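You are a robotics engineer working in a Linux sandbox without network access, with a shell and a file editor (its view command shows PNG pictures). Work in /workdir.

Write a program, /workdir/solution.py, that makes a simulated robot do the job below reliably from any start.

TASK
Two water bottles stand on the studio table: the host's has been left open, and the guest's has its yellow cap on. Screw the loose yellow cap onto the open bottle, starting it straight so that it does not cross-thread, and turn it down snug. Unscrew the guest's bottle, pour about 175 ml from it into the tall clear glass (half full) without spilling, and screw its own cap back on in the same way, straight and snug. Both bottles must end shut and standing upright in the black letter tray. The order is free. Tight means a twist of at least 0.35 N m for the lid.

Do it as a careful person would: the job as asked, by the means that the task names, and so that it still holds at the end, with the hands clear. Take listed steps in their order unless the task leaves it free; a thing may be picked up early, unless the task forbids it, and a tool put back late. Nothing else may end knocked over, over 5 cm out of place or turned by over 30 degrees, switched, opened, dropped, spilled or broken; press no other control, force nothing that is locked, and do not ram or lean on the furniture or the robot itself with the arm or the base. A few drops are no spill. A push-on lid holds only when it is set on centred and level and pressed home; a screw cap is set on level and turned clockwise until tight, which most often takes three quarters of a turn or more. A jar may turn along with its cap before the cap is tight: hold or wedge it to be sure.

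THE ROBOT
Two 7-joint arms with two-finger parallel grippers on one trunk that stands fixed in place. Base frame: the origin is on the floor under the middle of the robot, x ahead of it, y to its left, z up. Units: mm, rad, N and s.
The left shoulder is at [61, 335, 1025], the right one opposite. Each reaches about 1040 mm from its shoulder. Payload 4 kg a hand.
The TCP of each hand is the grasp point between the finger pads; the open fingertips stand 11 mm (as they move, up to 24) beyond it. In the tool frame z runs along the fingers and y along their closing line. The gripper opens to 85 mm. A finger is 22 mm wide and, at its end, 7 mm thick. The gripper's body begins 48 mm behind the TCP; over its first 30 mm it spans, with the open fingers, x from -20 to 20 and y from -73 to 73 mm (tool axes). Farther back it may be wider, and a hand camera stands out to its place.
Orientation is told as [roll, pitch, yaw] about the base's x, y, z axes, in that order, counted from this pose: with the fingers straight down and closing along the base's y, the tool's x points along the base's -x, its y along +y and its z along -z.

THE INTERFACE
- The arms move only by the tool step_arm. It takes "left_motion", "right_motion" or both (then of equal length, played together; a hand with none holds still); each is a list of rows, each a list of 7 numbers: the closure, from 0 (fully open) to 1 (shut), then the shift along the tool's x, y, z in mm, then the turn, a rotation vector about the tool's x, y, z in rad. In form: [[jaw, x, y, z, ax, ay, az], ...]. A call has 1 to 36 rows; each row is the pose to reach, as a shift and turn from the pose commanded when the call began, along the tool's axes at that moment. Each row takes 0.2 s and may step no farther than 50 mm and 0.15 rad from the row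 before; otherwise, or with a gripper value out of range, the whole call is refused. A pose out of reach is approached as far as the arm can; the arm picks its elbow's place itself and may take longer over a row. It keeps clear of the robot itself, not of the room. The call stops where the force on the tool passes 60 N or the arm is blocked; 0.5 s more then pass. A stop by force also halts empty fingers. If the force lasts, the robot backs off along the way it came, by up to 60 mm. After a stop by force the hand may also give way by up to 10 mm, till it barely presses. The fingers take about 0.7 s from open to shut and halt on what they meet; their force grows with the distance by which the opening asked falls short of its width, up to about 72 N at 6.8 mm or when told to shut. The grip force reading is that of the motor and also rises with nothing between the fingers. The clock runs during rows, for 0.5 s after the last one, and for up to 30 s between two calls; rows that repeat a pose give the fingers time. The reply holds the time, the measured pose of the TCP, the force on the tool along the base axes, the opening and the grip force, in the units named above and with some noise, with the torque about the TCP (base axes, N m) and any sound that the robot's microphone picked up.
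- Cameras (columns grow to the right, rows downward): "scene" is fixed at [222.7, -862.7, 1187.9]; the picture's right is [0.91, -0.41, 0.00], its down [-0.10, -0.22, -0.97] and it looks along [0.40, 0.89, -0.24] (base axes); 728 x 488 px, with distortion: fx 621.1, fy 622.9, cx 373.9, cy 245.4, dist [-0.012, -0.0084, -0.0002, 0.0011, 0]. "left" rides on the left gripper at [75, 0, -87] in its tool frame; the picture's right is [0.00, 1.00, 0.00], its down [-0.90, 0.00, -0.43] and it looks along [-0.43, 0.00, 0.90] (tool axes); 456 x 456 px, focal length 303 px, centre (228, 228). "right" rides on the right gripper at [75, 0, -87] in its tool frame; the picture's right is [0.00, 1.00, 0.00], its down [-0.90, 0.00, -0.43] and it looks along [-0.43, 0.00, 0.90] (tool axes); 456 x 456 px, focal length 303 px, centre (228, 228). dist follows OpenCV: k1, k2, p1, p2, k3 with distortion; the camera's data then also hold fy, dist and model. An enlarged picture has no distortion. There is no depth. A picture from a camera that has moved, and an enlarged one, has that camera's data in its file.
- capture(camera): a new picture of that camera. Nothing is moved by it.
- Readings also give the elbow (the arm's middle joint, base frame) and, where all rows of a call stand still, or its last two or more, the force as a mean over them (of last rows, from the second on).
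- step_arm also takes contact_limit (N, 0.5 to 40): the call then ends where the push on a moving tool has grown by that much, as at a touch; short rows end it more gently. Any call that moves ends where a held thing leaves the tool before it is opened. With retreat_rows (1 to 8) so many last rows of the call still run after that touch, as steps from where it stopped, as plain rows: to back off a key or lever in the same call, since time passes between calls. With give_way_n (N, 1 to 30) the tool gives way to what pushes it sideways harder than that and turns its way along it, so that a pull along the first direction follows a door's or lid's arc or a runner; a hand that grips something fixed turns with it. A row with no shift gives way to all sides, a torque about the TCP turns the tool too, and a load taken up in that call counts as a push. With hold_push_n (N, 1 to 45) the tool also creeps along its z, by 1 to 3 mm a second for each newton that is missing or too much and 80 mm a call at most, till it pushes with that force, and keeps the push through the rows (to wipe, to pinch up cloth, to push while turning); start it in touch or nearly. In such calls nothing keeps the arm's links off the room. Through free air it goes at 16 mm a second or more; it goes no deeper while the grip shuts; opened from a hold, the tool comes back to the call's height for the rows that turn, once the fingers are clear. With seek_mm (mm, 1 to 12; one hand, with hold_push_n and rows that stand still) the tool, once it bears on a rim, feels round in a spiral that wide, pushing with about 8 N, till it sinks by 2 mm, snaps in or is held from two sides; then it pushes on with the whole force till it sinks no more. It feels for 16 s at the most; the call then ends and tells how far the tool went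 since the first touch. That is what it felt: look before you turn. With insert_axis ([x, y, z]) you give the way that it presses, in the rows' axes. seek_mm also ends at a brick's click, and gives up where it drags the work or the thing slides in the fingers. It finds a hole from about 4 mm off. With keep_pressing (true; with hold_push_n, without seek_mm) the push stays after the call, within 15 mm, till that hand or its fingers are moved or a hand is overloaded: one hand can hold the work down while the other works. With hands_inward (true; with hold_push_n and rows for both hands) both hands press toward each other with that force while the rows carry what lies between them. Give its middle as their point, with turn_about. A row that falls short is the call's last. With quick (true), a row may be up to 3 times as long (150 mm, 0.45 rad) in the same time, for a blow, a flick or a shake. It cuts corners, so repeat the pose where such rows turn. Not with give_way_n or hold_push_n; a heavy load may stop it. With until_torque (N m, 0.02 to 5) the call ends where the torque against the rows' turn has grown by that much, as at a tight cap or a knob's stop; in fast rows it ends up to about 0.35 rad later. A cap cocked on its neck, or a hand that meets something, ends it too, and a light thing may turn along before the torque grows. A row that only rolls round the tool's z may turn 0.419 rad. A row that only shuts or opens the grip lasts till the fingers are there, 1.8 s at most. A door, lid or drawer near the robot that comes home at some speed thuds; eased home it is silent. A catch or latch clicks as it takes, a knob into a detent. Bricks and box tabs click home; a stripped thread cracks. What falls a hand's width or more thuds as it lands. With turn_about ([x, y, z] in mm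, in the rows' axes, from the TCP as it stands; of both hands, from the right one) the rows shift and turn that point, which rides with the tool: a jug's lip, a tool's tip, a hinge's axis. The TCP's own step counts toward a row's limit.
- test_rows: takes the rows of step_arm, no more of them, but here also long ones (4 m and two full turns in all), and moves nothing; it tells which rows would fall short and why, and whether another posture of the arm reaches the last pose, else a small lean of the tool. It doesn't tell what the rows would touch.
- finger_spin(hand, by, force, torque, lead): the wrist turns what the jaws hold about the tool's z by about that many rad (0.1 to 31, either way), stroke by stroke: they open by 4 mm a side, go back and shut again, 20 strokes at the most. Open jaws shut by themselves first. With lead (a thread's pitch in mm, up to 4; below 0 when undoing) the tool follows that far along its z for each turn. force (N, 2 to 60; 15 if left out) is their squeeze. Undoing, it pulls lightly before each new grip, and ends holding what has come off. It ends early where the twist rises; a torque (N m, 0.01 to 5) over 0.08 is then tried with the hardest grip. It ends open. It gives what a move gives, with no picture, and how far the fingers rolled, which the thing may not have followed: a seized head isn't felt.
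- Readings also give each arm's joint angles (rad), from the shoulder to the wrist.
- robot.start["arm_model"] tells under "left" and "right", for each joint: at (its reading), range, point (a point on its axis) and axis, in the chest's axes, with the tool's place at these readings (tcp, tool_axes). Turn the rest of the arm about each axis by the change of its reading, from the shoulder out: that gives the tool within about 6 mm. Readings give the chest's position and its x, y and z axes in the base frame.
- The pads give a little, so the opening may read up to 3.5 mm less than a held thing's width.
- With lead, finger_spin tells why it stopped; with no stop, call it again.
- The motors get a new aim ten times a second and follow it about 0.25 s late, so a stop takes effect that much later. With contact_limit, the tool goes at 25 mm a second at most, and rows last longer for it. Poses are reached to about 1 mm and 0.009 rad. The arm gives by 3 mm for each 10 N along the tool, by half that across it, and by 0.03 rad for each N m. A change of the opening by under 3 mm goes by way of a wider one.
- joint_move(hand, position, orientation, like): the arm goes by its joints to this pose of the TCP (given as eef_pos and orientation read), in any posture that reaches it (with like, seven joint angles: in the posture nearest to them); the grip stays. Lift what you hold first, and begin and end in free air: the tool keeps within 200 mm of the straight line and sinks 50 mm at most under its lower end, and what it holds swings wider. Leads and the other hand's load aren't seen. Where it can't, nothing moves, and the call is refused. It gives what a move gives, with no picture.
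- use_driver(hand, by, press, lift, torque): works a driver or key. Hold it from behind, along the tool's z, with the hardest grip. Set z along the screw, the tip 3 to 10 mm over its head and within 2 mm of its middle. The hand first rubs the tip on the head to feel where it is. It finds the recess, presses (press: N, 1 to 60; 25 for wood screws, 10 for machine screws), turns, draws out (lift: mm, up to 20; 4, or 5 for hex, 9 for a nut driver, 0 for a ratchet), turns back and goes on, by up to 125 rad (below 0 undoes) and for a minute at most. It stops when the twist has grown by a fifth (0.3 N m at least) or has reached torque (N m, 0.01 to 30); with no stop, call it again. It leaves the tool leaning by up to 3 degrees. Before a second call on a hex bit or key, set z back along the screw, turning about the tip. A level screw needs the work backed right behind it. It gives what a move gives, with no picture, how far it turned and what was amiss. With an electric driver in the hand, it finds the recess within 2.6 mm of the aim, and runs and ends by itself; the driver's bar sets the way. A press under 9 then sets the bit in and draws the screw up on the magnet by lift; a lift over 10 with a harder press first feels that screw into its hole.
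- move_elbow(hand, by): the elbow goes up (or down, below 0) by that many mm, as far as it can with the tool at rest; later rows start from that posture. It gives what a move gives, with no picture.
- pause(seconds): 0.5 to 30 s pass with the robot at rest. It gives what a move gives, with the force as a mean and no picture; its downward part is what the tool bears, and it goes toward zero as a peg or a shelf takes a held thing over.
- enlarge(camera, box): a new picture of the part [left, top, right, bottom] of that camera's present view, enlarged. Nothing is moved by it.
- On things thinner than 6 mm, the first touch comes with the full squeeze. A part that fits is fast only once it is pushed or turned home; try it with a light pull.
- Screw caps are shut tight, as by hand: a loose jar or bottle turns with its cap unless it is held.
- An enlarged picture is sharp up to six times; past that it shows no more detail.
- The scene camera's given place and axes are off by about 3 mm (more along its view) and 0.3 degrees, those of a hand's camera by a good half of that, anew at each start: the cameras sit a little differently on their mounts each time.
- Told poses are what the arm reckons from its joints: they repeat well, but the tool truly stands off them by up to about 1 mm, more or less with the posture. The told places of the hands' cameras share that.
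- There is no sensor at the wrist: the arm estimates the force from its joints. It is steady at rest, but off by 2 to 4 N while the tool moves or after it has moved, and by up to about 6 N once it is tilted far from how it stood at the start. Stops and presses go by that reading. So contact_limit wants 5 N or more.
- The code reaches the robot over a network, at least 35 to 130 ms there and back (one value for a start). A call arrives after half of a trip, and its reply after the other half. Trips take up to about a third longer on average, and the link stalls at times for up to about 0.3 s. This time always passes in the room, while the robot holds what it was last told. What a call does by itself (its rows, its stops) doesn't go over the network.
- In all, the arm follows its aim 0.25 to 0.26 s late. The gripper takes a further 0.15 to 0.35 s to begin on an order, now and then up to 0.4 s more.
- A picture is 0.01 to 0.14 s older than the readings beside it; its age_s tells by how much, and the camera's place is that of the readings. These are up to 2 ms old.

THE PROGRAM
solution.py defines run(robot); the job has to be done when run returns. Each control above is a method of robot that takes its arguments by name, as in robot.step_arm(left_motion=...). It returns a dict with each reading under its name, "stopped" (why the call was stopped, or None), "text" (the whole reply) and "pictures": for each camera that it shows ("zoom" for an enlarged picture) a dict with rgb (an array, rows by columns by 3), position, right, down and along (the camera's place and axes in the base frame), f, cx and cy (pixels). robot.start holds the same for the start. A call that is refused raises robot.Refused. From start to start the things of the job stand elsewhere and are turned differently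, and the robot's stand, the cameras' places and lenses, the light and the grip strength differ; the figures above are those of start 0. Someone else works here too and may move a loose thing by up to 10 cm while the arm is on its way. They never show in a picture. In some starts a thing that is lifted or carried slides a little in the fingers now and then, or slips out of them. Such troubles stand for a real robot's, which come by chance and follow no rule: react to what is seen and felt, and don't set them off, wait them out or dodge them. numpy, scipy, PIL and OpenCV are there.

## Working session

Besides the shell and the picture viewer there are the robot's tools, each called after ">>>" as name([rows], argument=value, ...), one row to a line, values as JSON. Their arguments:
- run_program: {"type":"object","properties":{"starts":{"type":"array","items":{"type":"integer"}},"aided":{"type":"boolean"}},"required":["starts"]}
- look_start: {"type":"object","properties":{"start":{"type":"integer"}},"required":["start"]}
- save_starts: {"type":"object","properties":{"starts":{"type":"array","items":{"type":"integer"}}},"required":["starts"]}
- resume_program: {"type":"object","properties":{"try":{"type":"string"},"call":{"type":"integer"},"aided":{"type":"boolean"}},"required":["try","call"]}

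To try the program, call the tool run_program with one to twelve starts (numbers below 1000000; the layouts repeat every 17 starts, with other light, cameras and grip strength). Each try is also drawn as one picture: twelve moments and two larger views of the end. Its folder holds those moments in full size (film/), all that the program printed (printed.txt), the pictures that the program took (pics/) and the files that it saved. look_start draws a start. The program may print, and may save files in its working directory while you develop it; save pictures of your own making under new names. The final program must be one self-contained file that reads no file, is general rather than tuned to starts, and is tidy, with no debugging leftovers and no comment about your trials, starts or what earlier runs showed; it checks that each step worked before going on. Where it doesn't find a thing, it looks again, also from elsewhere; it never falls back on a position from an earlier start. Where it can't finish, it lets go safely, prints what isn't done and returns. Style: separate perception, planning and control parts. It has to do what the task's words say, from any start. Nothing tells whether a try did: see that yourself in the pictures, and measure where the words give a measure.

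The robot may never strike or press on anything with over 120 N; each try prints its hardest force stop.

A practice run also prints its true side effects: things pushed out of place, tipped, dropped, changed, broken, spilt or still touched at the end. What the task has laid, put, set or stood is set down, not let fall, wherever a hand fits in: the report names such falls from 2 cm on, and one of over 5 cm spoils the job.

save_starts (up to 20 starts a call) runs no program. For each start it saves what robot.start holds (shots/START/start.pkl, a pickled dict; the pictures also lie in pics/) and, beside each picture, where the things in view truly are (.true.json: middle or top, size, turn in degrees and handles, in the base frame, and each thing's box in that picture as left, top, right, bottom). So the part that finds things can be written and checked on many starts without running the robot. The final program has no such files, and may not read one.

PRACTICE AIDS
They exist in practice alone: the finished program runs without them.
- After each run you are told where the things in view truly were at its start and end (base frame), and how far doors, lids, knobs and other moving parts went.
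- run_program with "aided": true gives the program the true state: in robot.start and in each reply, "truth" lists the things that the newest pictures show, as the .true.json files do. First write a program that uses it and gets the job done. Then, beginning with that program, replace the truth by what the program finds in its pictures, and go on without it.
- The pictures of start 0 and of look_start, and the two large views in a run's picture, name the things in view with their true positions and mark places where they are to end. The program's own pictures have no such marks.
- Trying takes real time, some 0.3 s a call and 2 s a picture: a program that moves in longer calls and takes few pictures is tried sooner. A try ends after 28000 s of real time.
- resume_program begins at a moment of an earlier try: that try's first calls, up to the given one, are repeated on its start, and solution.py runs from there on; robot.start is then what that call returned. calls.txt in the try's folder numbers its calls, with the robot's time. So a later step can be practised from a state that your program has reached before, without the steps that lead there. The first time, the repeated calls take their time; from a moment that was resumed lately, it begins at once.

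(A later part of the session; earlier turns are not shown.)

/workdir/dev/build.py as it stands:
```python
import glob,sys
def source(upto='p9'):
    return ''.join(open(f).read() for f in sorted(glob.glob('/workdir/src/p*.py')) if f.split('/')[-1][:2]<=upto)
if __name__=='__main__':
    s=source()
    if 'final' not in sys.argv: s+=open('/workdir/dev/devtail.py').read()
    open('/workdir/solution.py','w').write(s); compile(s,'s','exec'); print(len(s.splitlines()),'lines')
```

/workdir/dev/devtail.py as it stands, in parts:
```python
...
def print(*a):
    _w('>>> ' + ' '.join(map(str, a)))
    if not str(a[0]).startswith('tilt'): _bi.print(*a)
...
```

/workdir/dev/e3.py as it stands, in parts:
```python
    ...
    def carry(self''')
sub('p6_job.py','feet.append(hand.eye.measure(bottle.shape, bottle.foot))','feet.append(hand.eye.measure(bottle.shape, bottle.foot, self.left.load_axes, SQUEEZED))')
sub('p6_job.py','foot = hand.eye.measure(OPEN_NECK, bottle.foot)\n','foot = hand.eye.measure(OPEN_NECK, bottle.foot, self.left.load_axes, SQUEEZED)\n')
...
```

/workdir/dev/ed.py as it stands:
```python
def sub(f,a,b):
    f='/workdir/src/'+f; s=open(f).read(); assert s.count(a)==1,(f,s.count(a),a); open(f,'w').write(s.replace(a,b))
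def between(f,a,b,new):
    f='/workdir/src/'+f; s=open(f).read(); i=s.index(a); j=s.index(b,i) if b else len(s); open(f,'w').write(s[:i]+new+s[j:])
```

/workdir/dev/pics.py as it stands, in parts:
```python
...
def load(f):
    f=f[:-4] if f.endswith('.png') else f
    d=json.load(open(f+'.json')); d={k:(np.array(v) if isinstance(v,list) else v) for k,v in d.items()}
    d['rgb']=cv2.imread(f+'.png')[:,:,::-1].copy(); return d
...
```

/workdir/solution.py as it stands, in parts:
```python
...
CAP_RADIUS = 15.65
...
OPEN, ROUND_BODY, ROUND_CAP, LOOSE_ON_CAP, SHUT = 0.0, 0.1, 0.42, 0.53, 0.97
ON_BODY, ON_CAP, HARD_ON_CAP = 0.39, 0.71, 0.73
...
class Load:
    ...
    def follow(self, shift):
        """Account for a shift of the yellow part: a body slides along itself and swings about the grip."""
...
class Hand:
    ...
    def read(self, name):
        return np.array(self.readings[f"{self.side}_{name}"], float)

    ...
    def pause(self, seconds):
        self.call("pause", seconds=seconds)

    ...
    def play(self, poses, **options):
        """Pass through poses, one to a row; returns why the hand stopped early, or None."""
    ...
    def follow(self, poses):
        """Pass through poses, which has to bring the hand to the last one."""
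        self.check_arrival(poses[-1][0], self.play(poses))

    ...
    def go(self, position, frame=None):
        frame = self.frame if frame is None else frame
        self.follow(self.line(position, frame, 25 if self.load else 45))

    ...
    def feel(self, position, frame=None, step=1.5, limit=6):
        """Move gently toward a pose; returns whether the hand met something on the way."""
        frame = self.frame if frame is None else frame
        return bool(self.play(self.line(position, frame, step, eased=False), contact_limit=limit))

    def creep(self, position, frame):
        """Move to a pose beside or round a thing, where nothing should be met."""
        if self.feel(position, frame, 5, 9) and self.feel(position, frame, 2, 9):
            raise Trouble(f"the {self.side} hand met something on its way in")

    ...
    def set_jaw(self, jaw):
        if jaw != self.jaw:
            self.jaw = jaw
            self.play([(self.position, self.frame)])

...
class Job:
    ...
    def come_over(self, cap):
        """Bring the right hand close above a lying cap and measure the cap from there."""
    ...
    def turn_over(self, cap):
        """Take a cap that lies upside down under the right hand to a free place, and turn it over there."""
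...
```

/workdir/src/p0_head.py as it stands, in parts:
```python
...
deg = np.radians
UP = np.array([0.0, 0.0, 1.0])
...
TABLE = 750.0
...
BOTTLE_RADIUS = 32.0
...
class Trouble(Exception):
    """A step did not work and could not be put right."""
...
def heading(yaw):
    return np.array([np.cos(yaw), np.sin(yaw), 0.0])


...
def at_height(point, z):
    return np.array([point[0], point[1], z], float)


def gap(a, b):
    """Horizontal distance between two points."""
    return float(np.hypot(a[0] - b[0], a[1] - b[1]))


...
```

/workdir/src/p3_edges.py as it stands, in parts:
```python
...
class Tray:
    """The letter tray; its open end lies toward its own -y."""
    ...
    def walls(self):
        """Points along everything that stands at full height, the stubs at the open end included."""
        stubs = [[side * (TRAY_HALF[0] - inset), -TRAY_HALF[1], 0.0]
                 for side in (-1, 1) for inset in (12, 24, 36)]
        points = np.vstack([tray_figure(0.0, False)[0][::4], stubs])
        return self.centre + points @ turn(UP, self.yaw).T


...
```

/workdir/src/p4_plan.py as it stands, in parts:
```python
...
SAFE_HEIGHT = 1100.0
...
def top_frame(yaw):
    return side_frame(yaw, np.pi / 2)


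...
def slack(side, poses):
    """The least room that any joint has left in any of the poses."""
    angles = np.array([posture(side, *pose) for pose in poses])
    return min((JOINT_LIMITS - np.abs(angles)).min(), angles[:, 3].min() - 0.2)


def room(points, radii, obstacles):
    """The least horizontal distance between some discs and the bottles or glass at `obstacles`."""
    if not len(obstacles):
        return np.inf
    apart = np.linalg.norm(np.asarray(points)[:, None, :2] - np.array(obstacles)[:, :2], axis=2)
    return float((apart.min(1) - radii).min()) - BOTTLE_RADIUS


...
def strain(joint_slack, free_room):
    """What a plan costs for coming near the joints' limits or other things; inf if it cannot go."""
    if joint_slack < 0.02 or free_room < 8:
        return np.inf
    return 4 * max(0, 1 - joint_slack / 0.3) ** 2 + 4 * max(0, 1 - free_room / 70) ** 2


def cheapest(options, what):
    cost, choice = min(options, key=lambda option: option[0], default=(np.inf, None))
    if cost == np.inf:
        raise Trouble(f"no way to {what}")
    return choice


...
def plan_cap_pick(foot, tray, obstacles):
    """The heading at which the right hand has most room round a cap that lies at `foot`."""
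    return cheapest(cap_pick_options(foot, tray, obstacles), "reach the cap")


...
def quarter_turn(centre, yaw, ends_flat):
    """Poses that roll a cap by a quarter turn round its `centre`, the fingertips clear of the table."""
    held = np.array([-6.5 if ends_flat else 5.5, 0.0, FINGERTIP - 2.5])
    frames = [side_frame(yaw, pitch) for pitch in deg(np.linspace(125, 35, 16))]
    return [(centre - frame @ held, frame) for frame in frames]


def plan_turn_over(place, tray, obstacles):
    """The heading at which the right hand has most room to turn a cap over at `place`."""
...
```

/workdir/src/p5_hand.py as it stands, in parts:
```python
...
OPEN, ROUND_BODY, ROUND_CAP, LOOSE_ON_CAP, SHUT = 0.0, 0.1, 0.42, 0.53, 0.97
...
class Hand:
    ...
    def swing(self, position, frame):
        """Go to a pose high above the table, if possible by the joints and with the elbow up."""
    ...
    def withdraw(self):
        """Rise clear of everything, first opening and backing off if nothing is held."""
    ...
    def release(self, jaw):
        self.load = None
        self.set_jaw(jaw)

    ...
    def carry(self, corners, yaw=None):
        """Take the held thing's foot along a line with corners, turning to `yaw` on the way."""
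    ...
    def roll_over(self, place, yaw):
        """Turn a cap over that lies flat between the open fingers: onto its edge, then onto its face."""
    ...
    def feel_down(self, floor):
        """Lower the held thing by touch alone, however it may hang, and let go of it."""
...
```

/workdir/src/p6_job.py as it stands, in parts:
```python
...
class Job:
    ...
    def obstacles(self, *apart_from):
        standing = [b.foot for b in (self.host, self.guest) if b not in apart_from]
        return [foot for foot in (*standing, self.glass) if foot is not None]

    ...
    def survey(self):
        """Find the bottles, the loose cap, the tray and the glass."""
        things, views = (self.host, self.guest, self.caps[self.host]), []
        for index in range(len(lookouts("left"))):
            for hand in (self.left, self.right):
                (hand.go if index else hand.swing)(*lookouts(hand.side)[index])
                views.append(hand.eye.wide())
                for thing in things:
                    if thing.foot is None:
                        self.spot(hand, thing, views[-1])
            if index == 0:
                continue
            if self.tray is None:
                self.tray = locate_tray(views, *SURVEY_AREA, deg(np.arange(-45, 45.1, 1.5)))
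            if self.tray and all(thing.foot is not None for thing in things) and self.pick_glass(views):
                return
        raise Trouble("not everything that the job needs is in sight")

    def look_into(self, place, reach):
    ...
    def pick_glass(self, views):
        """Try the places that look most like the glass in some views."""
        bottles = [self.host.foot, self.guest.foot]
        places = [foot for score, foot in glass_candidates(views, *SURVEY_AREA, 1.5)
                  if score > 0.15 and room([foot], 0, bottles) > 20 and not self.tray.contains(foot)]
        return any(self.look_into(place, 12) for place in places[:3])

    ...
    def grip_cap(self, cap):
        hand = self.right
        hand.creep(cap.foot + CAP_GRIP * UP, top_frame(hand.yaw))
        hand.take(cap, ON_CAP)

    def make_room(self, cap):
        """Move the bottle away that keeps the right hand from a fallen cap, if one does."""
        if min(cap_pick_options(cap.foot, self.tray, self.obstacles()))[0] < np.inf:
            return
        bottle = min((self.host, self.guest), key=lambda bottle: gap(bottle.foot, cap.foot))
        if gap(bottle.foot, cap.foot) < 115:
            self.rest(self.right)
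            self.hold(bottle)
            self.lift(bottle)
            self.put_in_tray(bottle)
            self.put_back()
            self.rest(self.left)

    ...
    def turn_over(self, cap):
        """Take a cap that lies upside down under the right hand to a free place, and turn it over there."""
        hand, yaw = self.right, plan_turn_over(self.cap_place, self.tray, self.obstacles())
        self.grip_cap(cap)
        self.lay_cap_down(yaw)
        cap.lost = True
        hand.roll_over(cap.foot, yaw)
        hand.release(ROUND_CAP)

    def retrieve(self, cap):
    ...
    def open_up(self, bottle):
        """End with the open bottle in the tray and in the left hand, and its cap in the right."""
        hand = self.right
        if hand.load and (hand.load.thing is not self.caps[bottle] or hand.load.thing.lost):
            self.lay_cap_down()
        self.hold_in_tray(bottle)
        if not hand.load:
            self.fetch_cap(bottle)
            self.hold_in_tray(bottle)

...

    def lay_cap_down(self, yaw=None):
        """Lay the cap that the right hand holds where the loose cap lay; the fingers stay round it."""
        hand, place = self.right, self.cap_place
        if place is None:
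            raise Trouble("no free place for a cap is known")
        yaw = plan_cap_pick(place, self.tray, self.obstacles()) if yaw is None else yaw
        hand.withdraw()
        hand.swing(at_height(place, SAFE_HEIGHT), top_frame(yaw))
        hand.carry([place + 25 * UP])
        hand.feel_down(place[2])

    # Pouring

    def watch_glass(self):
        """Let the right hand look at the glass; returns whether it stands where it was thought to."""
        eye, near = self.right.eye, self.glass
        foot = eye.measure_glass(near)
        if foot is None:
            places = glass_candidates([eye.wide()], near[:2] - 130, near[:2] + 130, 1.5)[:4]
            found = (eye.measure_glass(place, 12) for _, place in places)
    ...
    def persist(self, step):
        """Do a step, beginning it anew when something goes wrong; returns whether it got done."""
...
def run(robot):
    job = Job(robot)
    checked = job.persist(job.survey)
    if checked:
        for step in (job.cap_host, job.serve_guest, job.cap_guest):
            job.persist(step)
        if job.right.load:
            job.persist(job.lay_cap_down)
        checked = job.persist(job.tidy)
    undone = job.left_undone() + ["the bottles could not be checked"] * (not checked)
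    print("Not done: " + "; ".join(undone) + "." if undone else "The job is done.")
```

View /workdir/start0/pics/000_scene.png

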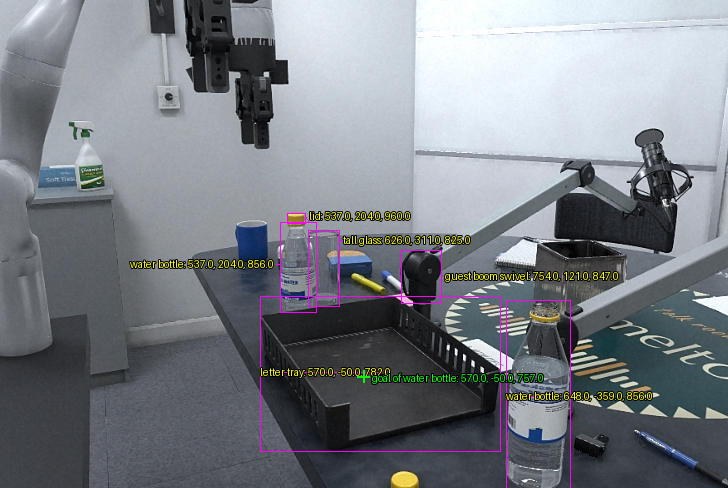

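```bash
cd /workdir; grep -l "slipped" runs/*/printed.txt; grep -h "slid\|slipped\|Trouble" runs/01[345]*/printed.txt | sort | uniq -c | sort -rn | head -30; ls shots | head -30; python3 - <<'E'
import json,glob
for f in sorted(glob.glob('shots/0/pics/*scene.true.json')):
    for t in json.load(open(f)) if isinstance(json.load(open(f)),list) else json.load(open(f))['things']: print({k:v for k,v in t.items() if k!='box'})
E
```

```text
runs/013_start4/printed.txt
runs/014_start3/printed.txt
runs/016_start201/printed.txt
runs/016_start204/printed.txt
runs/016_start205/printed.txt
runs/016_start3/printed.txt
runs/016_start7/printed.txt
runs/016_start8/printed.txt
     37 Trouble: the right hand did not get through: out of reach.
     35 Trouble: the left hand did not get through: out of reach.
      8 Trouble: the cap does not go onto the guest's bottle.
      5 Trouble: the cap does not go onto the host's bottle.
      5 Trouble: no way to pour.
      4 Trouble: no way to reach the cap.
      3 Trouble: the guest's cap is not to be seen in the right hand.
      2 Trouble: the guest's bottle is sliding out of the left hand.
      2 The host's cap has slid by 4.2 mm.
      1 Trouble: the right hand did not get hold of the guest's cap.
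      1 Trouble: the neck of the guest's bottle cannot be made out.
      1 Trouble: the host's cap slipped out of the right hand.
      1 Trouble: the host's bottle slipped out of the left hand.
      1 Trouble: the host's bottle is sliding out of the left hand.
      1 Trouble: the guest's bottle is not to be seen in the left hand.
      1 Trouble: the cap of the guest's bottle does not get snug.
      1 The host's cap has slid by 6.5 mm.
      1 The host's cap has slid by 4.4 mm and 7.8 degrees.
      1 The host's cap has slid by 4.3 mm.
      1 The host's cap has slid by 1.6 mm.
      1 The host's cap has slid by 1.0 mm and 1.2 degrees.
      1 The host's cap has slid by 0.8 mm.
      1 The host's cap has slid by 0.7 mm.
      1 The host's bottle has slid by 4.1 mm.
      1 The host's bottle has slid by 36.6 mm and -2.8 degrees.
      1 The guest's cap has slid by 9.3 mm and 21.5 degrees.
      1 The guest's cap has slid by 9.2 mm and 23.7 degrees.
      1 The guest's cap has slid by 86.0 mm and -6.5 degrees.
      1 The guest's cap has slid by 80.0 mm and 40.8 degrees.
      1 The guest's cap has slid by 8.3 mm.
0
1
10
11
12
13
14
15
16
2
3
4
5
6
7
8
9
{'name': 'water bottle', 'centre': [648.0, -359.0, 856.0], 'size': [64.0, 64.0, 213.0], 'yaw': 138.0, 'tilt': 0, 'foot_top_z': [750.0, 963.0]}
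{'name': 'letter tray', 'centre': [570.0, -50.0, 782.0], 'size': [255.0, 345.0, 65.0], 'yaw': 0.0, 'tilt': 0, 'foot_top_z': [750.0, 815.0]}
{'name': 'water bottle', 'centre': [537.0, 204.0, 856.0], 'size': [64.0, 64.0, 213.0], 'yaw': -65.0, 'tilt': 0, 'foot_top_z': [750.0, 963.0]}
{'name': 'tall glass', 'centre': [626.0, 311.0, 825.0], 'size': [64.0, 62.0, 150.0], 'yaw': 60.0, 'tilt': 0, 'foot_top_z': [750.0, 900.0]}
{'name': 'lid', 'centre': [537.0, 204.0, 960.0], 'size': [32.0, 32.0, 13.0], 'yaw': -65.0, 'tilt': 0, 'foot_top_z': [953.0, 966.0]}
{'name': 'guest boom swivel', 'centre': [754.0, 121.0, 847.0], 'moves': 'turns', 'axis': [0.0, 0.0, 1.0], 'pivot': [755.0, 120.0, 750.0], 'now': -0.0, 'shut_open': [0.0, 40.0]}
```

```bash
cd /workdir/dev; cat ed.py; python3 - <<'E'
from ed import *
between('p4_plan.py','def plan_turn_over','def pour_pose','''def plan_turn_over(near, tray, obstacles):
    """The place and heading at which the right hand has most room to turn a cap over."""
    options = []
    for x, y, yaw in product((0, 25, 50), (0, -25, -50), deg(np.arange(70, 121, 10))):
        place = near + [x, y, 0]
        low = place + np.array([[-80], [0], [60], [120]]) * heading(yaw)
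        free = min(room(low, 50, obstacles), room(low, 25 - BOTTLE_RADIUS, tray.walls()))
        cost = strain(slack("right", quarter_turn(place, yaw, True)), free)
        options.append((cost + gap(place, near) / 50, (place, yaw)))
    return cheapest(options, "turn the cap over")


''')
E
grep -n "def plan_turn_over" -A16 ../src/p4_plan.py; cat > t_turn.py <<'E'
import build,numpy as np
exec(build.source('p4'))
np.set_printoptions(precision=2,suppress=True,linewidth=200)
for tc in [(470,0),(470,-50),(520,-100),(570,0),(570,-50),(470,50),(570,-112)]:
    tray=Tray(np.array([*tc,TABLE],float),0.0)
    place=tray.place(-70,-270,TABLE); obs=[tray.place(50,-100),tray.place(0,50)]
    p,yaw=plan_turn_over(place,tray,obs)
    low = p + np.array([[-80], [0], [60], [120]]) * heading(yaw)
    print(tc,p-place,np.degrees(yaw),slack('right',quarter_turn(p,yaw,True)),room(low, 50, obs), room(low, 25 - BOTTLE_RADIUS, tray.walls()))
E
python3 t_turn.py
```

```text
def sub(f,a,b):
    f='/workdir/src/'+f; s=open(f).read(); assert s.count(a)==1,(f,s.count(a),a); open(f,'w').write(s.replace(a,b))
def between(f,a,b,new):
    f='/workdir/src/'+f; s=open(f).read(); i=s.index(a); j=s.index(b,i) if b else len(s); open(f,'w').write(s[:i]+new+s[j:])
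202:def plan_turn_over(near, tray, obstacles):
203-    """The place and heading at which the right hand has most room to turn a cap over."""
204-    options = []
205-    for x, y, yaw in product((0, 25, 50), (0, -25, -50), deg(np.arange(70, 121, 10))):
206-        place = near + [x, y, 0]
207-        low = place + np.array([[-80], [0], [60], [120]]) * heading(yaw)
208-        free = min(room(low, 50, obstacles), room(low, 25 - BOTTLE_RADIUS, tray.walls()))
209-        cost = strain(slack("right", quarter_turn(place, yaw, True)), free)
210-        options.append((cost + gap(place, near) / 50, (place, yaw)))
211-    return cheapest(options, "turn the cap over")
212-
213-
214-def pour_pose(load, glass, yaw, tilt):
215-    """The hand's pose that tilts its bottle over the glass with the lip as low as is safe."""
216-    forward = heading(yaw + np.pi / 2)
217-    profile = trace([(MOUTH_RADIUS, MOUTH_HEIGHT), (14, 211), (17, 196), (14, 188),
218-                     (BOTTLE_RADIUS, 128), (BOTTLE_RADIUS, 0)], 2)
(470, 0) [ 50. -50.   0.] 90.0 0.21300519740008328 40.06555615733703 51.60613552451265
(470, -50) [ 50. -50.   0.] 90.0 0.2515056666717701 40.06555615733703 51.60613552451265
(520, -100) [ 25. -50.   0.] 80.0 0.304022248004129 43.968139583584374 48.44534843086235
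(570, 0) [ 25. -50.   0.] 80.0 0.3166807526493538 43.96813958358436 48.44534843086241
(570, -50) [ 25. -50.   0.] 80.0 0.3620305107914201 43.96813958358436 48.44534843086241
(470, 50) [ 50. -50.   0.] 100.0 0.23898985129280836 54.453068949583695 33.53633755713889
(570, -112) [  0. -50.   0.] 70.0 0.3137894256202123 51.169251310971816 46.541632381008085
```

```bash
cd /workdir/dev; grep -h 'File "' ../runs/*/log.txt | sort | uniq -c | sort -rn | head -3; tail -qn1 ../runs/015*/log.txt; nproc; ls ../runs/015_start111; python3 - <<'E'
from ed import *
between('p6_job.py','    def lay_cap_down(self, yaw=None)','    # Pouring','')
sub('p6_job.py','''    def make_room(self, cap):''','''    def lay_cap(self, place, yaw):
        """Lay the cap that the right hand holds on the table; the fingers stay round it."""
        hand = self.right
        hand.withdraw()
        hand.swing(at_height(place, SAFE_HEIGHT), top_frame(yaw))
        hand.carry([place + 25 * UP])
        hand.feel_down(place[2])

    def put_cap_aside(self):
        """Lay a cap that the right hand still holds where the loose cap lay."""
        if self.right.load:
            self.lay_cap(self.cap_place, plan_cap_pick(self.cap_place, self.tray, self.obstacles()))
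            self.right.withdraw()

    def make_room(self, cap):''')
sub('p6_job.py','''        hand, yaw = self.right, plan_turn_over(self.cap_place, self.tray, self.obstacles())
        self.grip_cap(cap)
        self.lay_cap_down(yaw)
        cap.lost = True
        hand.roll_over(cap.foot, yaw)
        hand.release(ROUND_CAP)
''','''        place, yaw = plan_turn_over(self.cap_place, self.tray, self.obstacles())
        self.grip_cap(cap)
        cap.lost = True
        self.lay_cap(place, yaw)
        self.right.roll_over(cap.foot, yaw)
        self.right.release(ROUND_CAP)
''')
sub('p6_job.py','''            self.lay_cap_down()
        self.hold_in_tray''','''            self.put_cap_aside()
        self.hold_in_tray''')
sub('p6_job.py','''        for step in (job.cap_host, job.serve_guest, job.cap_guest):
            job.persist(step)
        if job.right.load:
            job.persist(job.lay_cap_down)
''','''        for step in (job.cap_host, job.serve_guest, job.cap_guest, job.put_cap_aside):
            job.persist(step)
''')
sub('p6_job.py','''self.pick_glass(views):
                return
        raise Trouble("not everything''','''self.pick_glass(views):
                self.cap_place = self.caps[self.host].foot
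                return
        raise Trouble("not everything''')
E
grep -n "lay_cap_down" ../src/*
```

```text
      3   File "solution.py", line 1446, in run
      3   File "solution.py", line 1400, in run
      2   File "solution.py", line 837, in take
END wall 2462
END wall 2088
END wall 2051
END wall 1994
END wall 2022
END wall 1998
END wall 2105
END wall 2058
END wall 2062
END wall 2125
END wall 2057
END wall 1916
2
calls.txt
film
film.png
log.txt
pics
printed.txt
solution.py
```

```bash
cd /workdir/dev; python3 - <<'E'
import pickle
for s in range(17):
    d=pickle.load(open(f'../shots/{s}/start.pkl','rb')); print(s,d['left_eef_pos'],d['right_eef_pos'])
E
grep -o '^[0-9]* [^ ]*' ../runs/015_start111/log.txt | awk '{print $2}' | sed -E 's/.*\/([^\/]+\/[^\/]+\/[^\/]+)$/\1/' | uniq -c | awk '{printf "%s:%s  ",$2,$1}' | cut -c1-3500
```

```text
0 [446.5, 110.8, 1110.7] [337.3, -166.7, 1194.8]
1 [429.3, 164.7, 1149.6] [298.1, -583.9, 1111.0]
2 [353.0, 128.4, 1167.8] [309.7, -574.3, 1168.5]
3 [436.3, 144.9, 1111.3] [403.9, -218.8, 1141.0]
4 [413.5, 201.2, 1146.6] [350.3, -137.1, 1180.4]
5 [439.4, 134.8, 1111.2] [312.5, -210.2, 1223.1]
6 [367.9, 76.7, 1159.1] [324.7, -188.6, 1214.3]
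7 [350.5, 137.3, 1196.0] [438.8, -137.6, 1110.9]
8 [435.8, 147.1, 1111.4] [319.6, -198.7, 1228.9]
9 [419.2, 188.7, 1149.5] [410.0, -208.4, 1110.9]
10 [445.9, 112.3, 1111.0] [405.1, -217.5, 1156.2]
11 [405.7, 216.3, 1161.7] [440.3, -131.3, 1136.8]
12 [342.1, 156.5, 1213.4] [429.3, -163.3, 1110.8]
13 [455.1, 62.6, 1155.3] [376.6, -264.7, 1150.5]
14 [437.6, 140.9, 1110.9] [321.7, -195.1, 1195.1]
15 [432.8, 155.4, 1110.6] [429.3, -163.9, 1133.9]
16 [355.3, 124.1, 1192.2] [411.4, -205.7, 1111.4]
__init__/__init__/wide:1  :6  __init__/__init__/wide:1  survey/swing/try_swing:1  persist/survey/wide:1  close/settle/pause:1  measure/close/enlarged:1  :1  measure/close/enlarged:1  :1  measure/close/enlarged:1  :1  measure/close/enlarged:1  :1  survey/swing/try_swing:1  persist/survey/wide:1  close/settle/pause:1  measure/close/enlarged:1  :1  persist/survey/go:1  persist/survey/wide:1  persist/survey/go:1  persist/survey/wide:1  :2  look_into/swing/try_swing:1  close/settle/pause:1  measure_glass/close/enlarged:1  :1  rest/swing/try_swing:1  hold_in_tray/check_tray/wide:1  :2  home_in/swing/try_swing:1  close/settle/pause:1  measure/close/enlarged:1  :1  hold_in_tray/hold/go:1  close/settle/pause:1  measure/close/enlarged:1  :1  close_on/creep/feel:1  close_on/take/set_jaw:1  :1  close_on/take/pause:1  sight_load/close_in_hand/enlarged:1  :1  hold_in_tray/lift/carry:1  :1  sight_load/close_in_hand/enlarged:1  :4  put_in_tray/carry_over/carry:1  :1  put_in_tray/check_tray/wide:1  :2  put_in_tray/set_down/carry:1  :1  sight_load/close_in_hand/enlarged:1  :1  put_in_tray/set_down/carry:1  :1  put_in_tray/set_down/feel:1  :1  regrip/release/set_jaw:1  :1  hold_in_tray/regrip/pause:1  measure/close/enlarged:1  :1  close_on/creep/feel:1  close_on/take/set_jaw:1  :1  close_on/take/pause:1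  sight_load/close_in_hand/enlarged:1  :1  fetch_cap/release/set_jaw:1  fetch_cap/swing/try_swing:1  fetch_cap/release/set_jaw:1  :1  close/settle/pause:1  fetch_cap/close/enlarged:1  measure/close/enlarged:1  :1  open_up/fetch_cap/calibrate:1  close/settle/pause:1  measure/close/enlarged:1  :1  measure/close/enlarged:1  :1  fetch_cap/take/set_jaw:1  :1  fetch_cap/take/pause:1  fetch_cap/withdraw/go:1  :1  home_in/swing/try_swing:1  :1  close/settle/pause:1  measure/close/enlarged:1  :1  fetch_cap/pick_cap/go:1  close/settle/pause:1  measure/close/enlarged:1  :1  pick_cap/creep/feel:1  pick_cap/take/set_jaw:1  :1  pick_cap/take/pause:1  sight_load/close_in_hand/enlarged:1  :1  fetch_cap/pick_cap/go:1  :1  sight_load/close_in_hand/enlarged:1  :1  pick_cap/withdraw/go:1  :1  seat_cap/swing/try_swing:1  :1  shut/seat_cap/go:1  :1  seat_cap/release/set_jaw:1  :1  close/settle/pause:1  measure/close/enlarged:1  :1  sight_load/close_in_hand/enlarged:1  :1  shut/seat_cap/go:1  :1  sight_load/close_in_hand/enlarged:1  :2  seat_cap/go_exactly/go:1  :1  seat_cap/go_exactly/go:1  :1  seat_cap/go_exactly/go:1  :1  lower_cap/<genexpr>/feel:1  :1  lower_cap/<genexpr>/feel:1  seat_cap/take/set_jaw:1  seat_cap/take/pause:1  cap_host/shut/seat_cap:1  :2  cap_host/shut/run_down:1  :2  cap_host/shut/run_down:1  :2  shut/tighten/pause:1  :1  cap_host/shut/tighten:1  shut/tighten/pause:1  cap_host/shut/tighten:1  :1  shut/tighten/pause:1  cap_host/shut/tighten:1  :1  shut/tighten/pause:1  cap_host/shut/tighten:1  shut/tighten/pause:1  cap_host/shut/tighten:1  shut/tighten/pause:1  cap_host/shut/tighten:1  shut/tighten/pause:1  :1  shut/release/set_jaw:1  :1  cap_host/shut/go:1  shut/release/set_jaw:1  :1  close/settle/pause:1  measure/close/enlarged:1  :1  rest/withdraw/go:1  rest/swing/try_swing:1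  shut/withdraw/go:2  hold_in_tray/check_tray/wide:1  :1  look_into/swing/try_swing:1  close/settle/pause:1  measure_glass/close/enlarged:1  :1  hold_by_cap/release/set_jaw:1  home_in/swing/try_swing:1  close/settle/pause:1  measure/close/enlarged:1  :1  hold_in_tray/hold_by_cap/go:1  close/settle/pause:1  measure/close/enlarged:1  :1  hold_by_cap/creep/feel:1  hold_by_cap/take/set_ja
```

```bash
cd /workdir/dev; cat > exp_fall.py <<'E'

_KEYS = {0:446.5,1:429.3,2:353.0,3:436.3,4:413.5,5:439.4,6:367.9,7:350.5,8:435.8,9:419.2,10:445.9,11:405.7,12:342.1,13:455.1,14:437.6,15:432.8,16:355.3}
_MODES = MODES_HERE
_real_run = _run
def _after(cls, name, n, act, cond=lambda *a: True):
    f = getattr(cls, name); c = [0]
    def w(self, *a, **k):
        r = f(self, *a, **k)
        if cond(self, *a):
            c[0] += 1
            if c[0] == n: print('INJECT after', name); act(self)
        return r
    setattr(cls, name, w)
def _before(cls, name, n, act, cond=lambda *a: True):
    f = getattr(cls, name); c = [0]
    def w(self, *a, **k):
        if cond(self, *a):
            c[0] += 1
            if c[0] == n: print('INJECT before', name); act(self)
        return f(self, *a, **k)
    setattr(cls, name, w)
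def _drop(hand, jaw=0.3):
    hand.robot.step_arm(**{hand.side + '_motion': [[jaw, 0, 0, 0, 0, 0, 0]] * 3})
    hand.robot.pause(seconds=1.5)
    hand.play([(hand.position, hand.frame)] * 3)
def _in(name): return name in [f.name for f in _tb.extract_stack()]
def _run(robot):
    s = min(_KEYS, key=lambda k: abs(_KEYS[k] - robot.start['left_eef_pos'][0])); mode = _MODES[s]; print('MODE', s, mode)
    R = lambda h, *a: h.side == 'right'
    if mode in ('invert', 'edge'):
        def flip(job):
            cap = job.caps[job.host]; job.right.release(ROUND_CAP); job.come_over(cap)
            if mode == 'edge':
                place, yaw = plan_turn_over(job.cap_place, job.tray, job.obstacles()); h = job.right
                job.grip_cap(cap); job.lay_cap(place, yaw); place = cap.foot
                lying, raised, pressed = (quarter_turn(place + z * UP, yaw, False) for z in (6.5, 32, CAP_RADIUS - 7))
                h.go(lying[0][0] + 4 * UP, lying[0][1]); h.creep(*lying[0]); h.set_jaw(ON_CAP); h.go(*raised[0]); h.follow(raised[1:]); h.feel(*pressed[-1]); h.set_jaw(LOOSE_ON_CAP); h.release(ROUND_CAP)
                h.go(h.position + 60 * UP); h.go(h.position + 60 * UP, top_frame(yaw))
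            else: job.turn_over(cap)
            job.right.withdraw(); cap.lost = True; raise Trouble('injected')
        _before(Job, 'pick_cap', 1, flip)
    if mode == 'hover': _before(Hand, 'check_load', 1, _drop, lambda h: _in('seat_cap'))
    if mode == 'hover2': _before(Hand, 'check_load', 3, _drop, lambda h: _in('seat_cap'))
    if mode == 'high': _after(Hand, 'swing', 1, _drop, lambda h, *a: _in('seat_cap'))
    if mode == 'off': _after(Hand, 'feel', 1, _drop, lambda h, *a: _in('unscrew') and not _in('creep'))
    if mode == 'offhigh': _after(Hand, 'withdraw', 1, _drop, lambda h, *a: _in('unscrew'))
    if mode == 'watch': _after(Job, 'tilt', 3, lambda j: _drop(j.right))
    if mode == 'beside':
        def act(h): h.go(h.position + [-45, -25, -80]); _drop(h)
        _after(Hand, 'swing', 1, act, lambda h, *a: _in('seat_cap'))
    if mode == 'moved':
        def act(j):
            j.host.foot = j.host.foot + [-60, -70, 0]; j.caps[j.host].foot = j.caps[j.host].foot + [20, -90, 0]
            j.guest.foot = j.guest.foot + [80, 40, 0]; j.glass = j.glass + [-70, 60, 0]; j.tray = Tray(j.tray.centre + [30, 60, 0], j.tray.yaw + 0.1)
        _after(Job, 'survey', 1, act)
    if mode == 'glass':
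        def act(j): j.glass = j.glass + [60, 60, 0]
        _before(Job, 'bring_to_glass', 1, act)
    if mode == 'late':
        def act(d):
            def f(j):
                t = [j.host, j.caps[j.host], j.guest][d]; t.foot = t.foot + [[-30, -70, 0], [10, -70, 0], [-60, 30, 0]][d]
            return f
        _after(Job, 'home_in', 1, act(0), lambda j, h, t, *a: t is j.host)
        _after(Job, 'home_in', 1, act(1), lambda j, h, t, *a: t is j.caps[j.host])
        _after(Job, 'home_in', 1, act(2), lambda j, h, t, *a: t is j.guest)
    if mode == 'bottle': _after(Job, 'lift', 1, lambda j: _drop(j.left, 0.1))
    if mode == 'bycap': _after(Job, 'lift', 2, lambda j: _drop(j.left, 0.1))
    _real_run(robot)
E
cat > mk.sh <<'E'
#!/bin/bash
# mk.sh "{0:'invert',...}"
cd /workdir/dev; python3 build.py; sed "s/MODES_HERE/$1/" exp_fall.py >> ../solution.py; python3 -c "compile(open('../solution.py').read(),'s','exec')"
E
chmod +x mk.sh; ./mk.sh "{0:'invert',2:'edge',6:'hover',9:'off',10:'watch',11:'beside',12:'moved',13:'glass',14:'late',15:'bottle',16:'bycap',1:'offhigh'}"
```

```text
1838 lines
```

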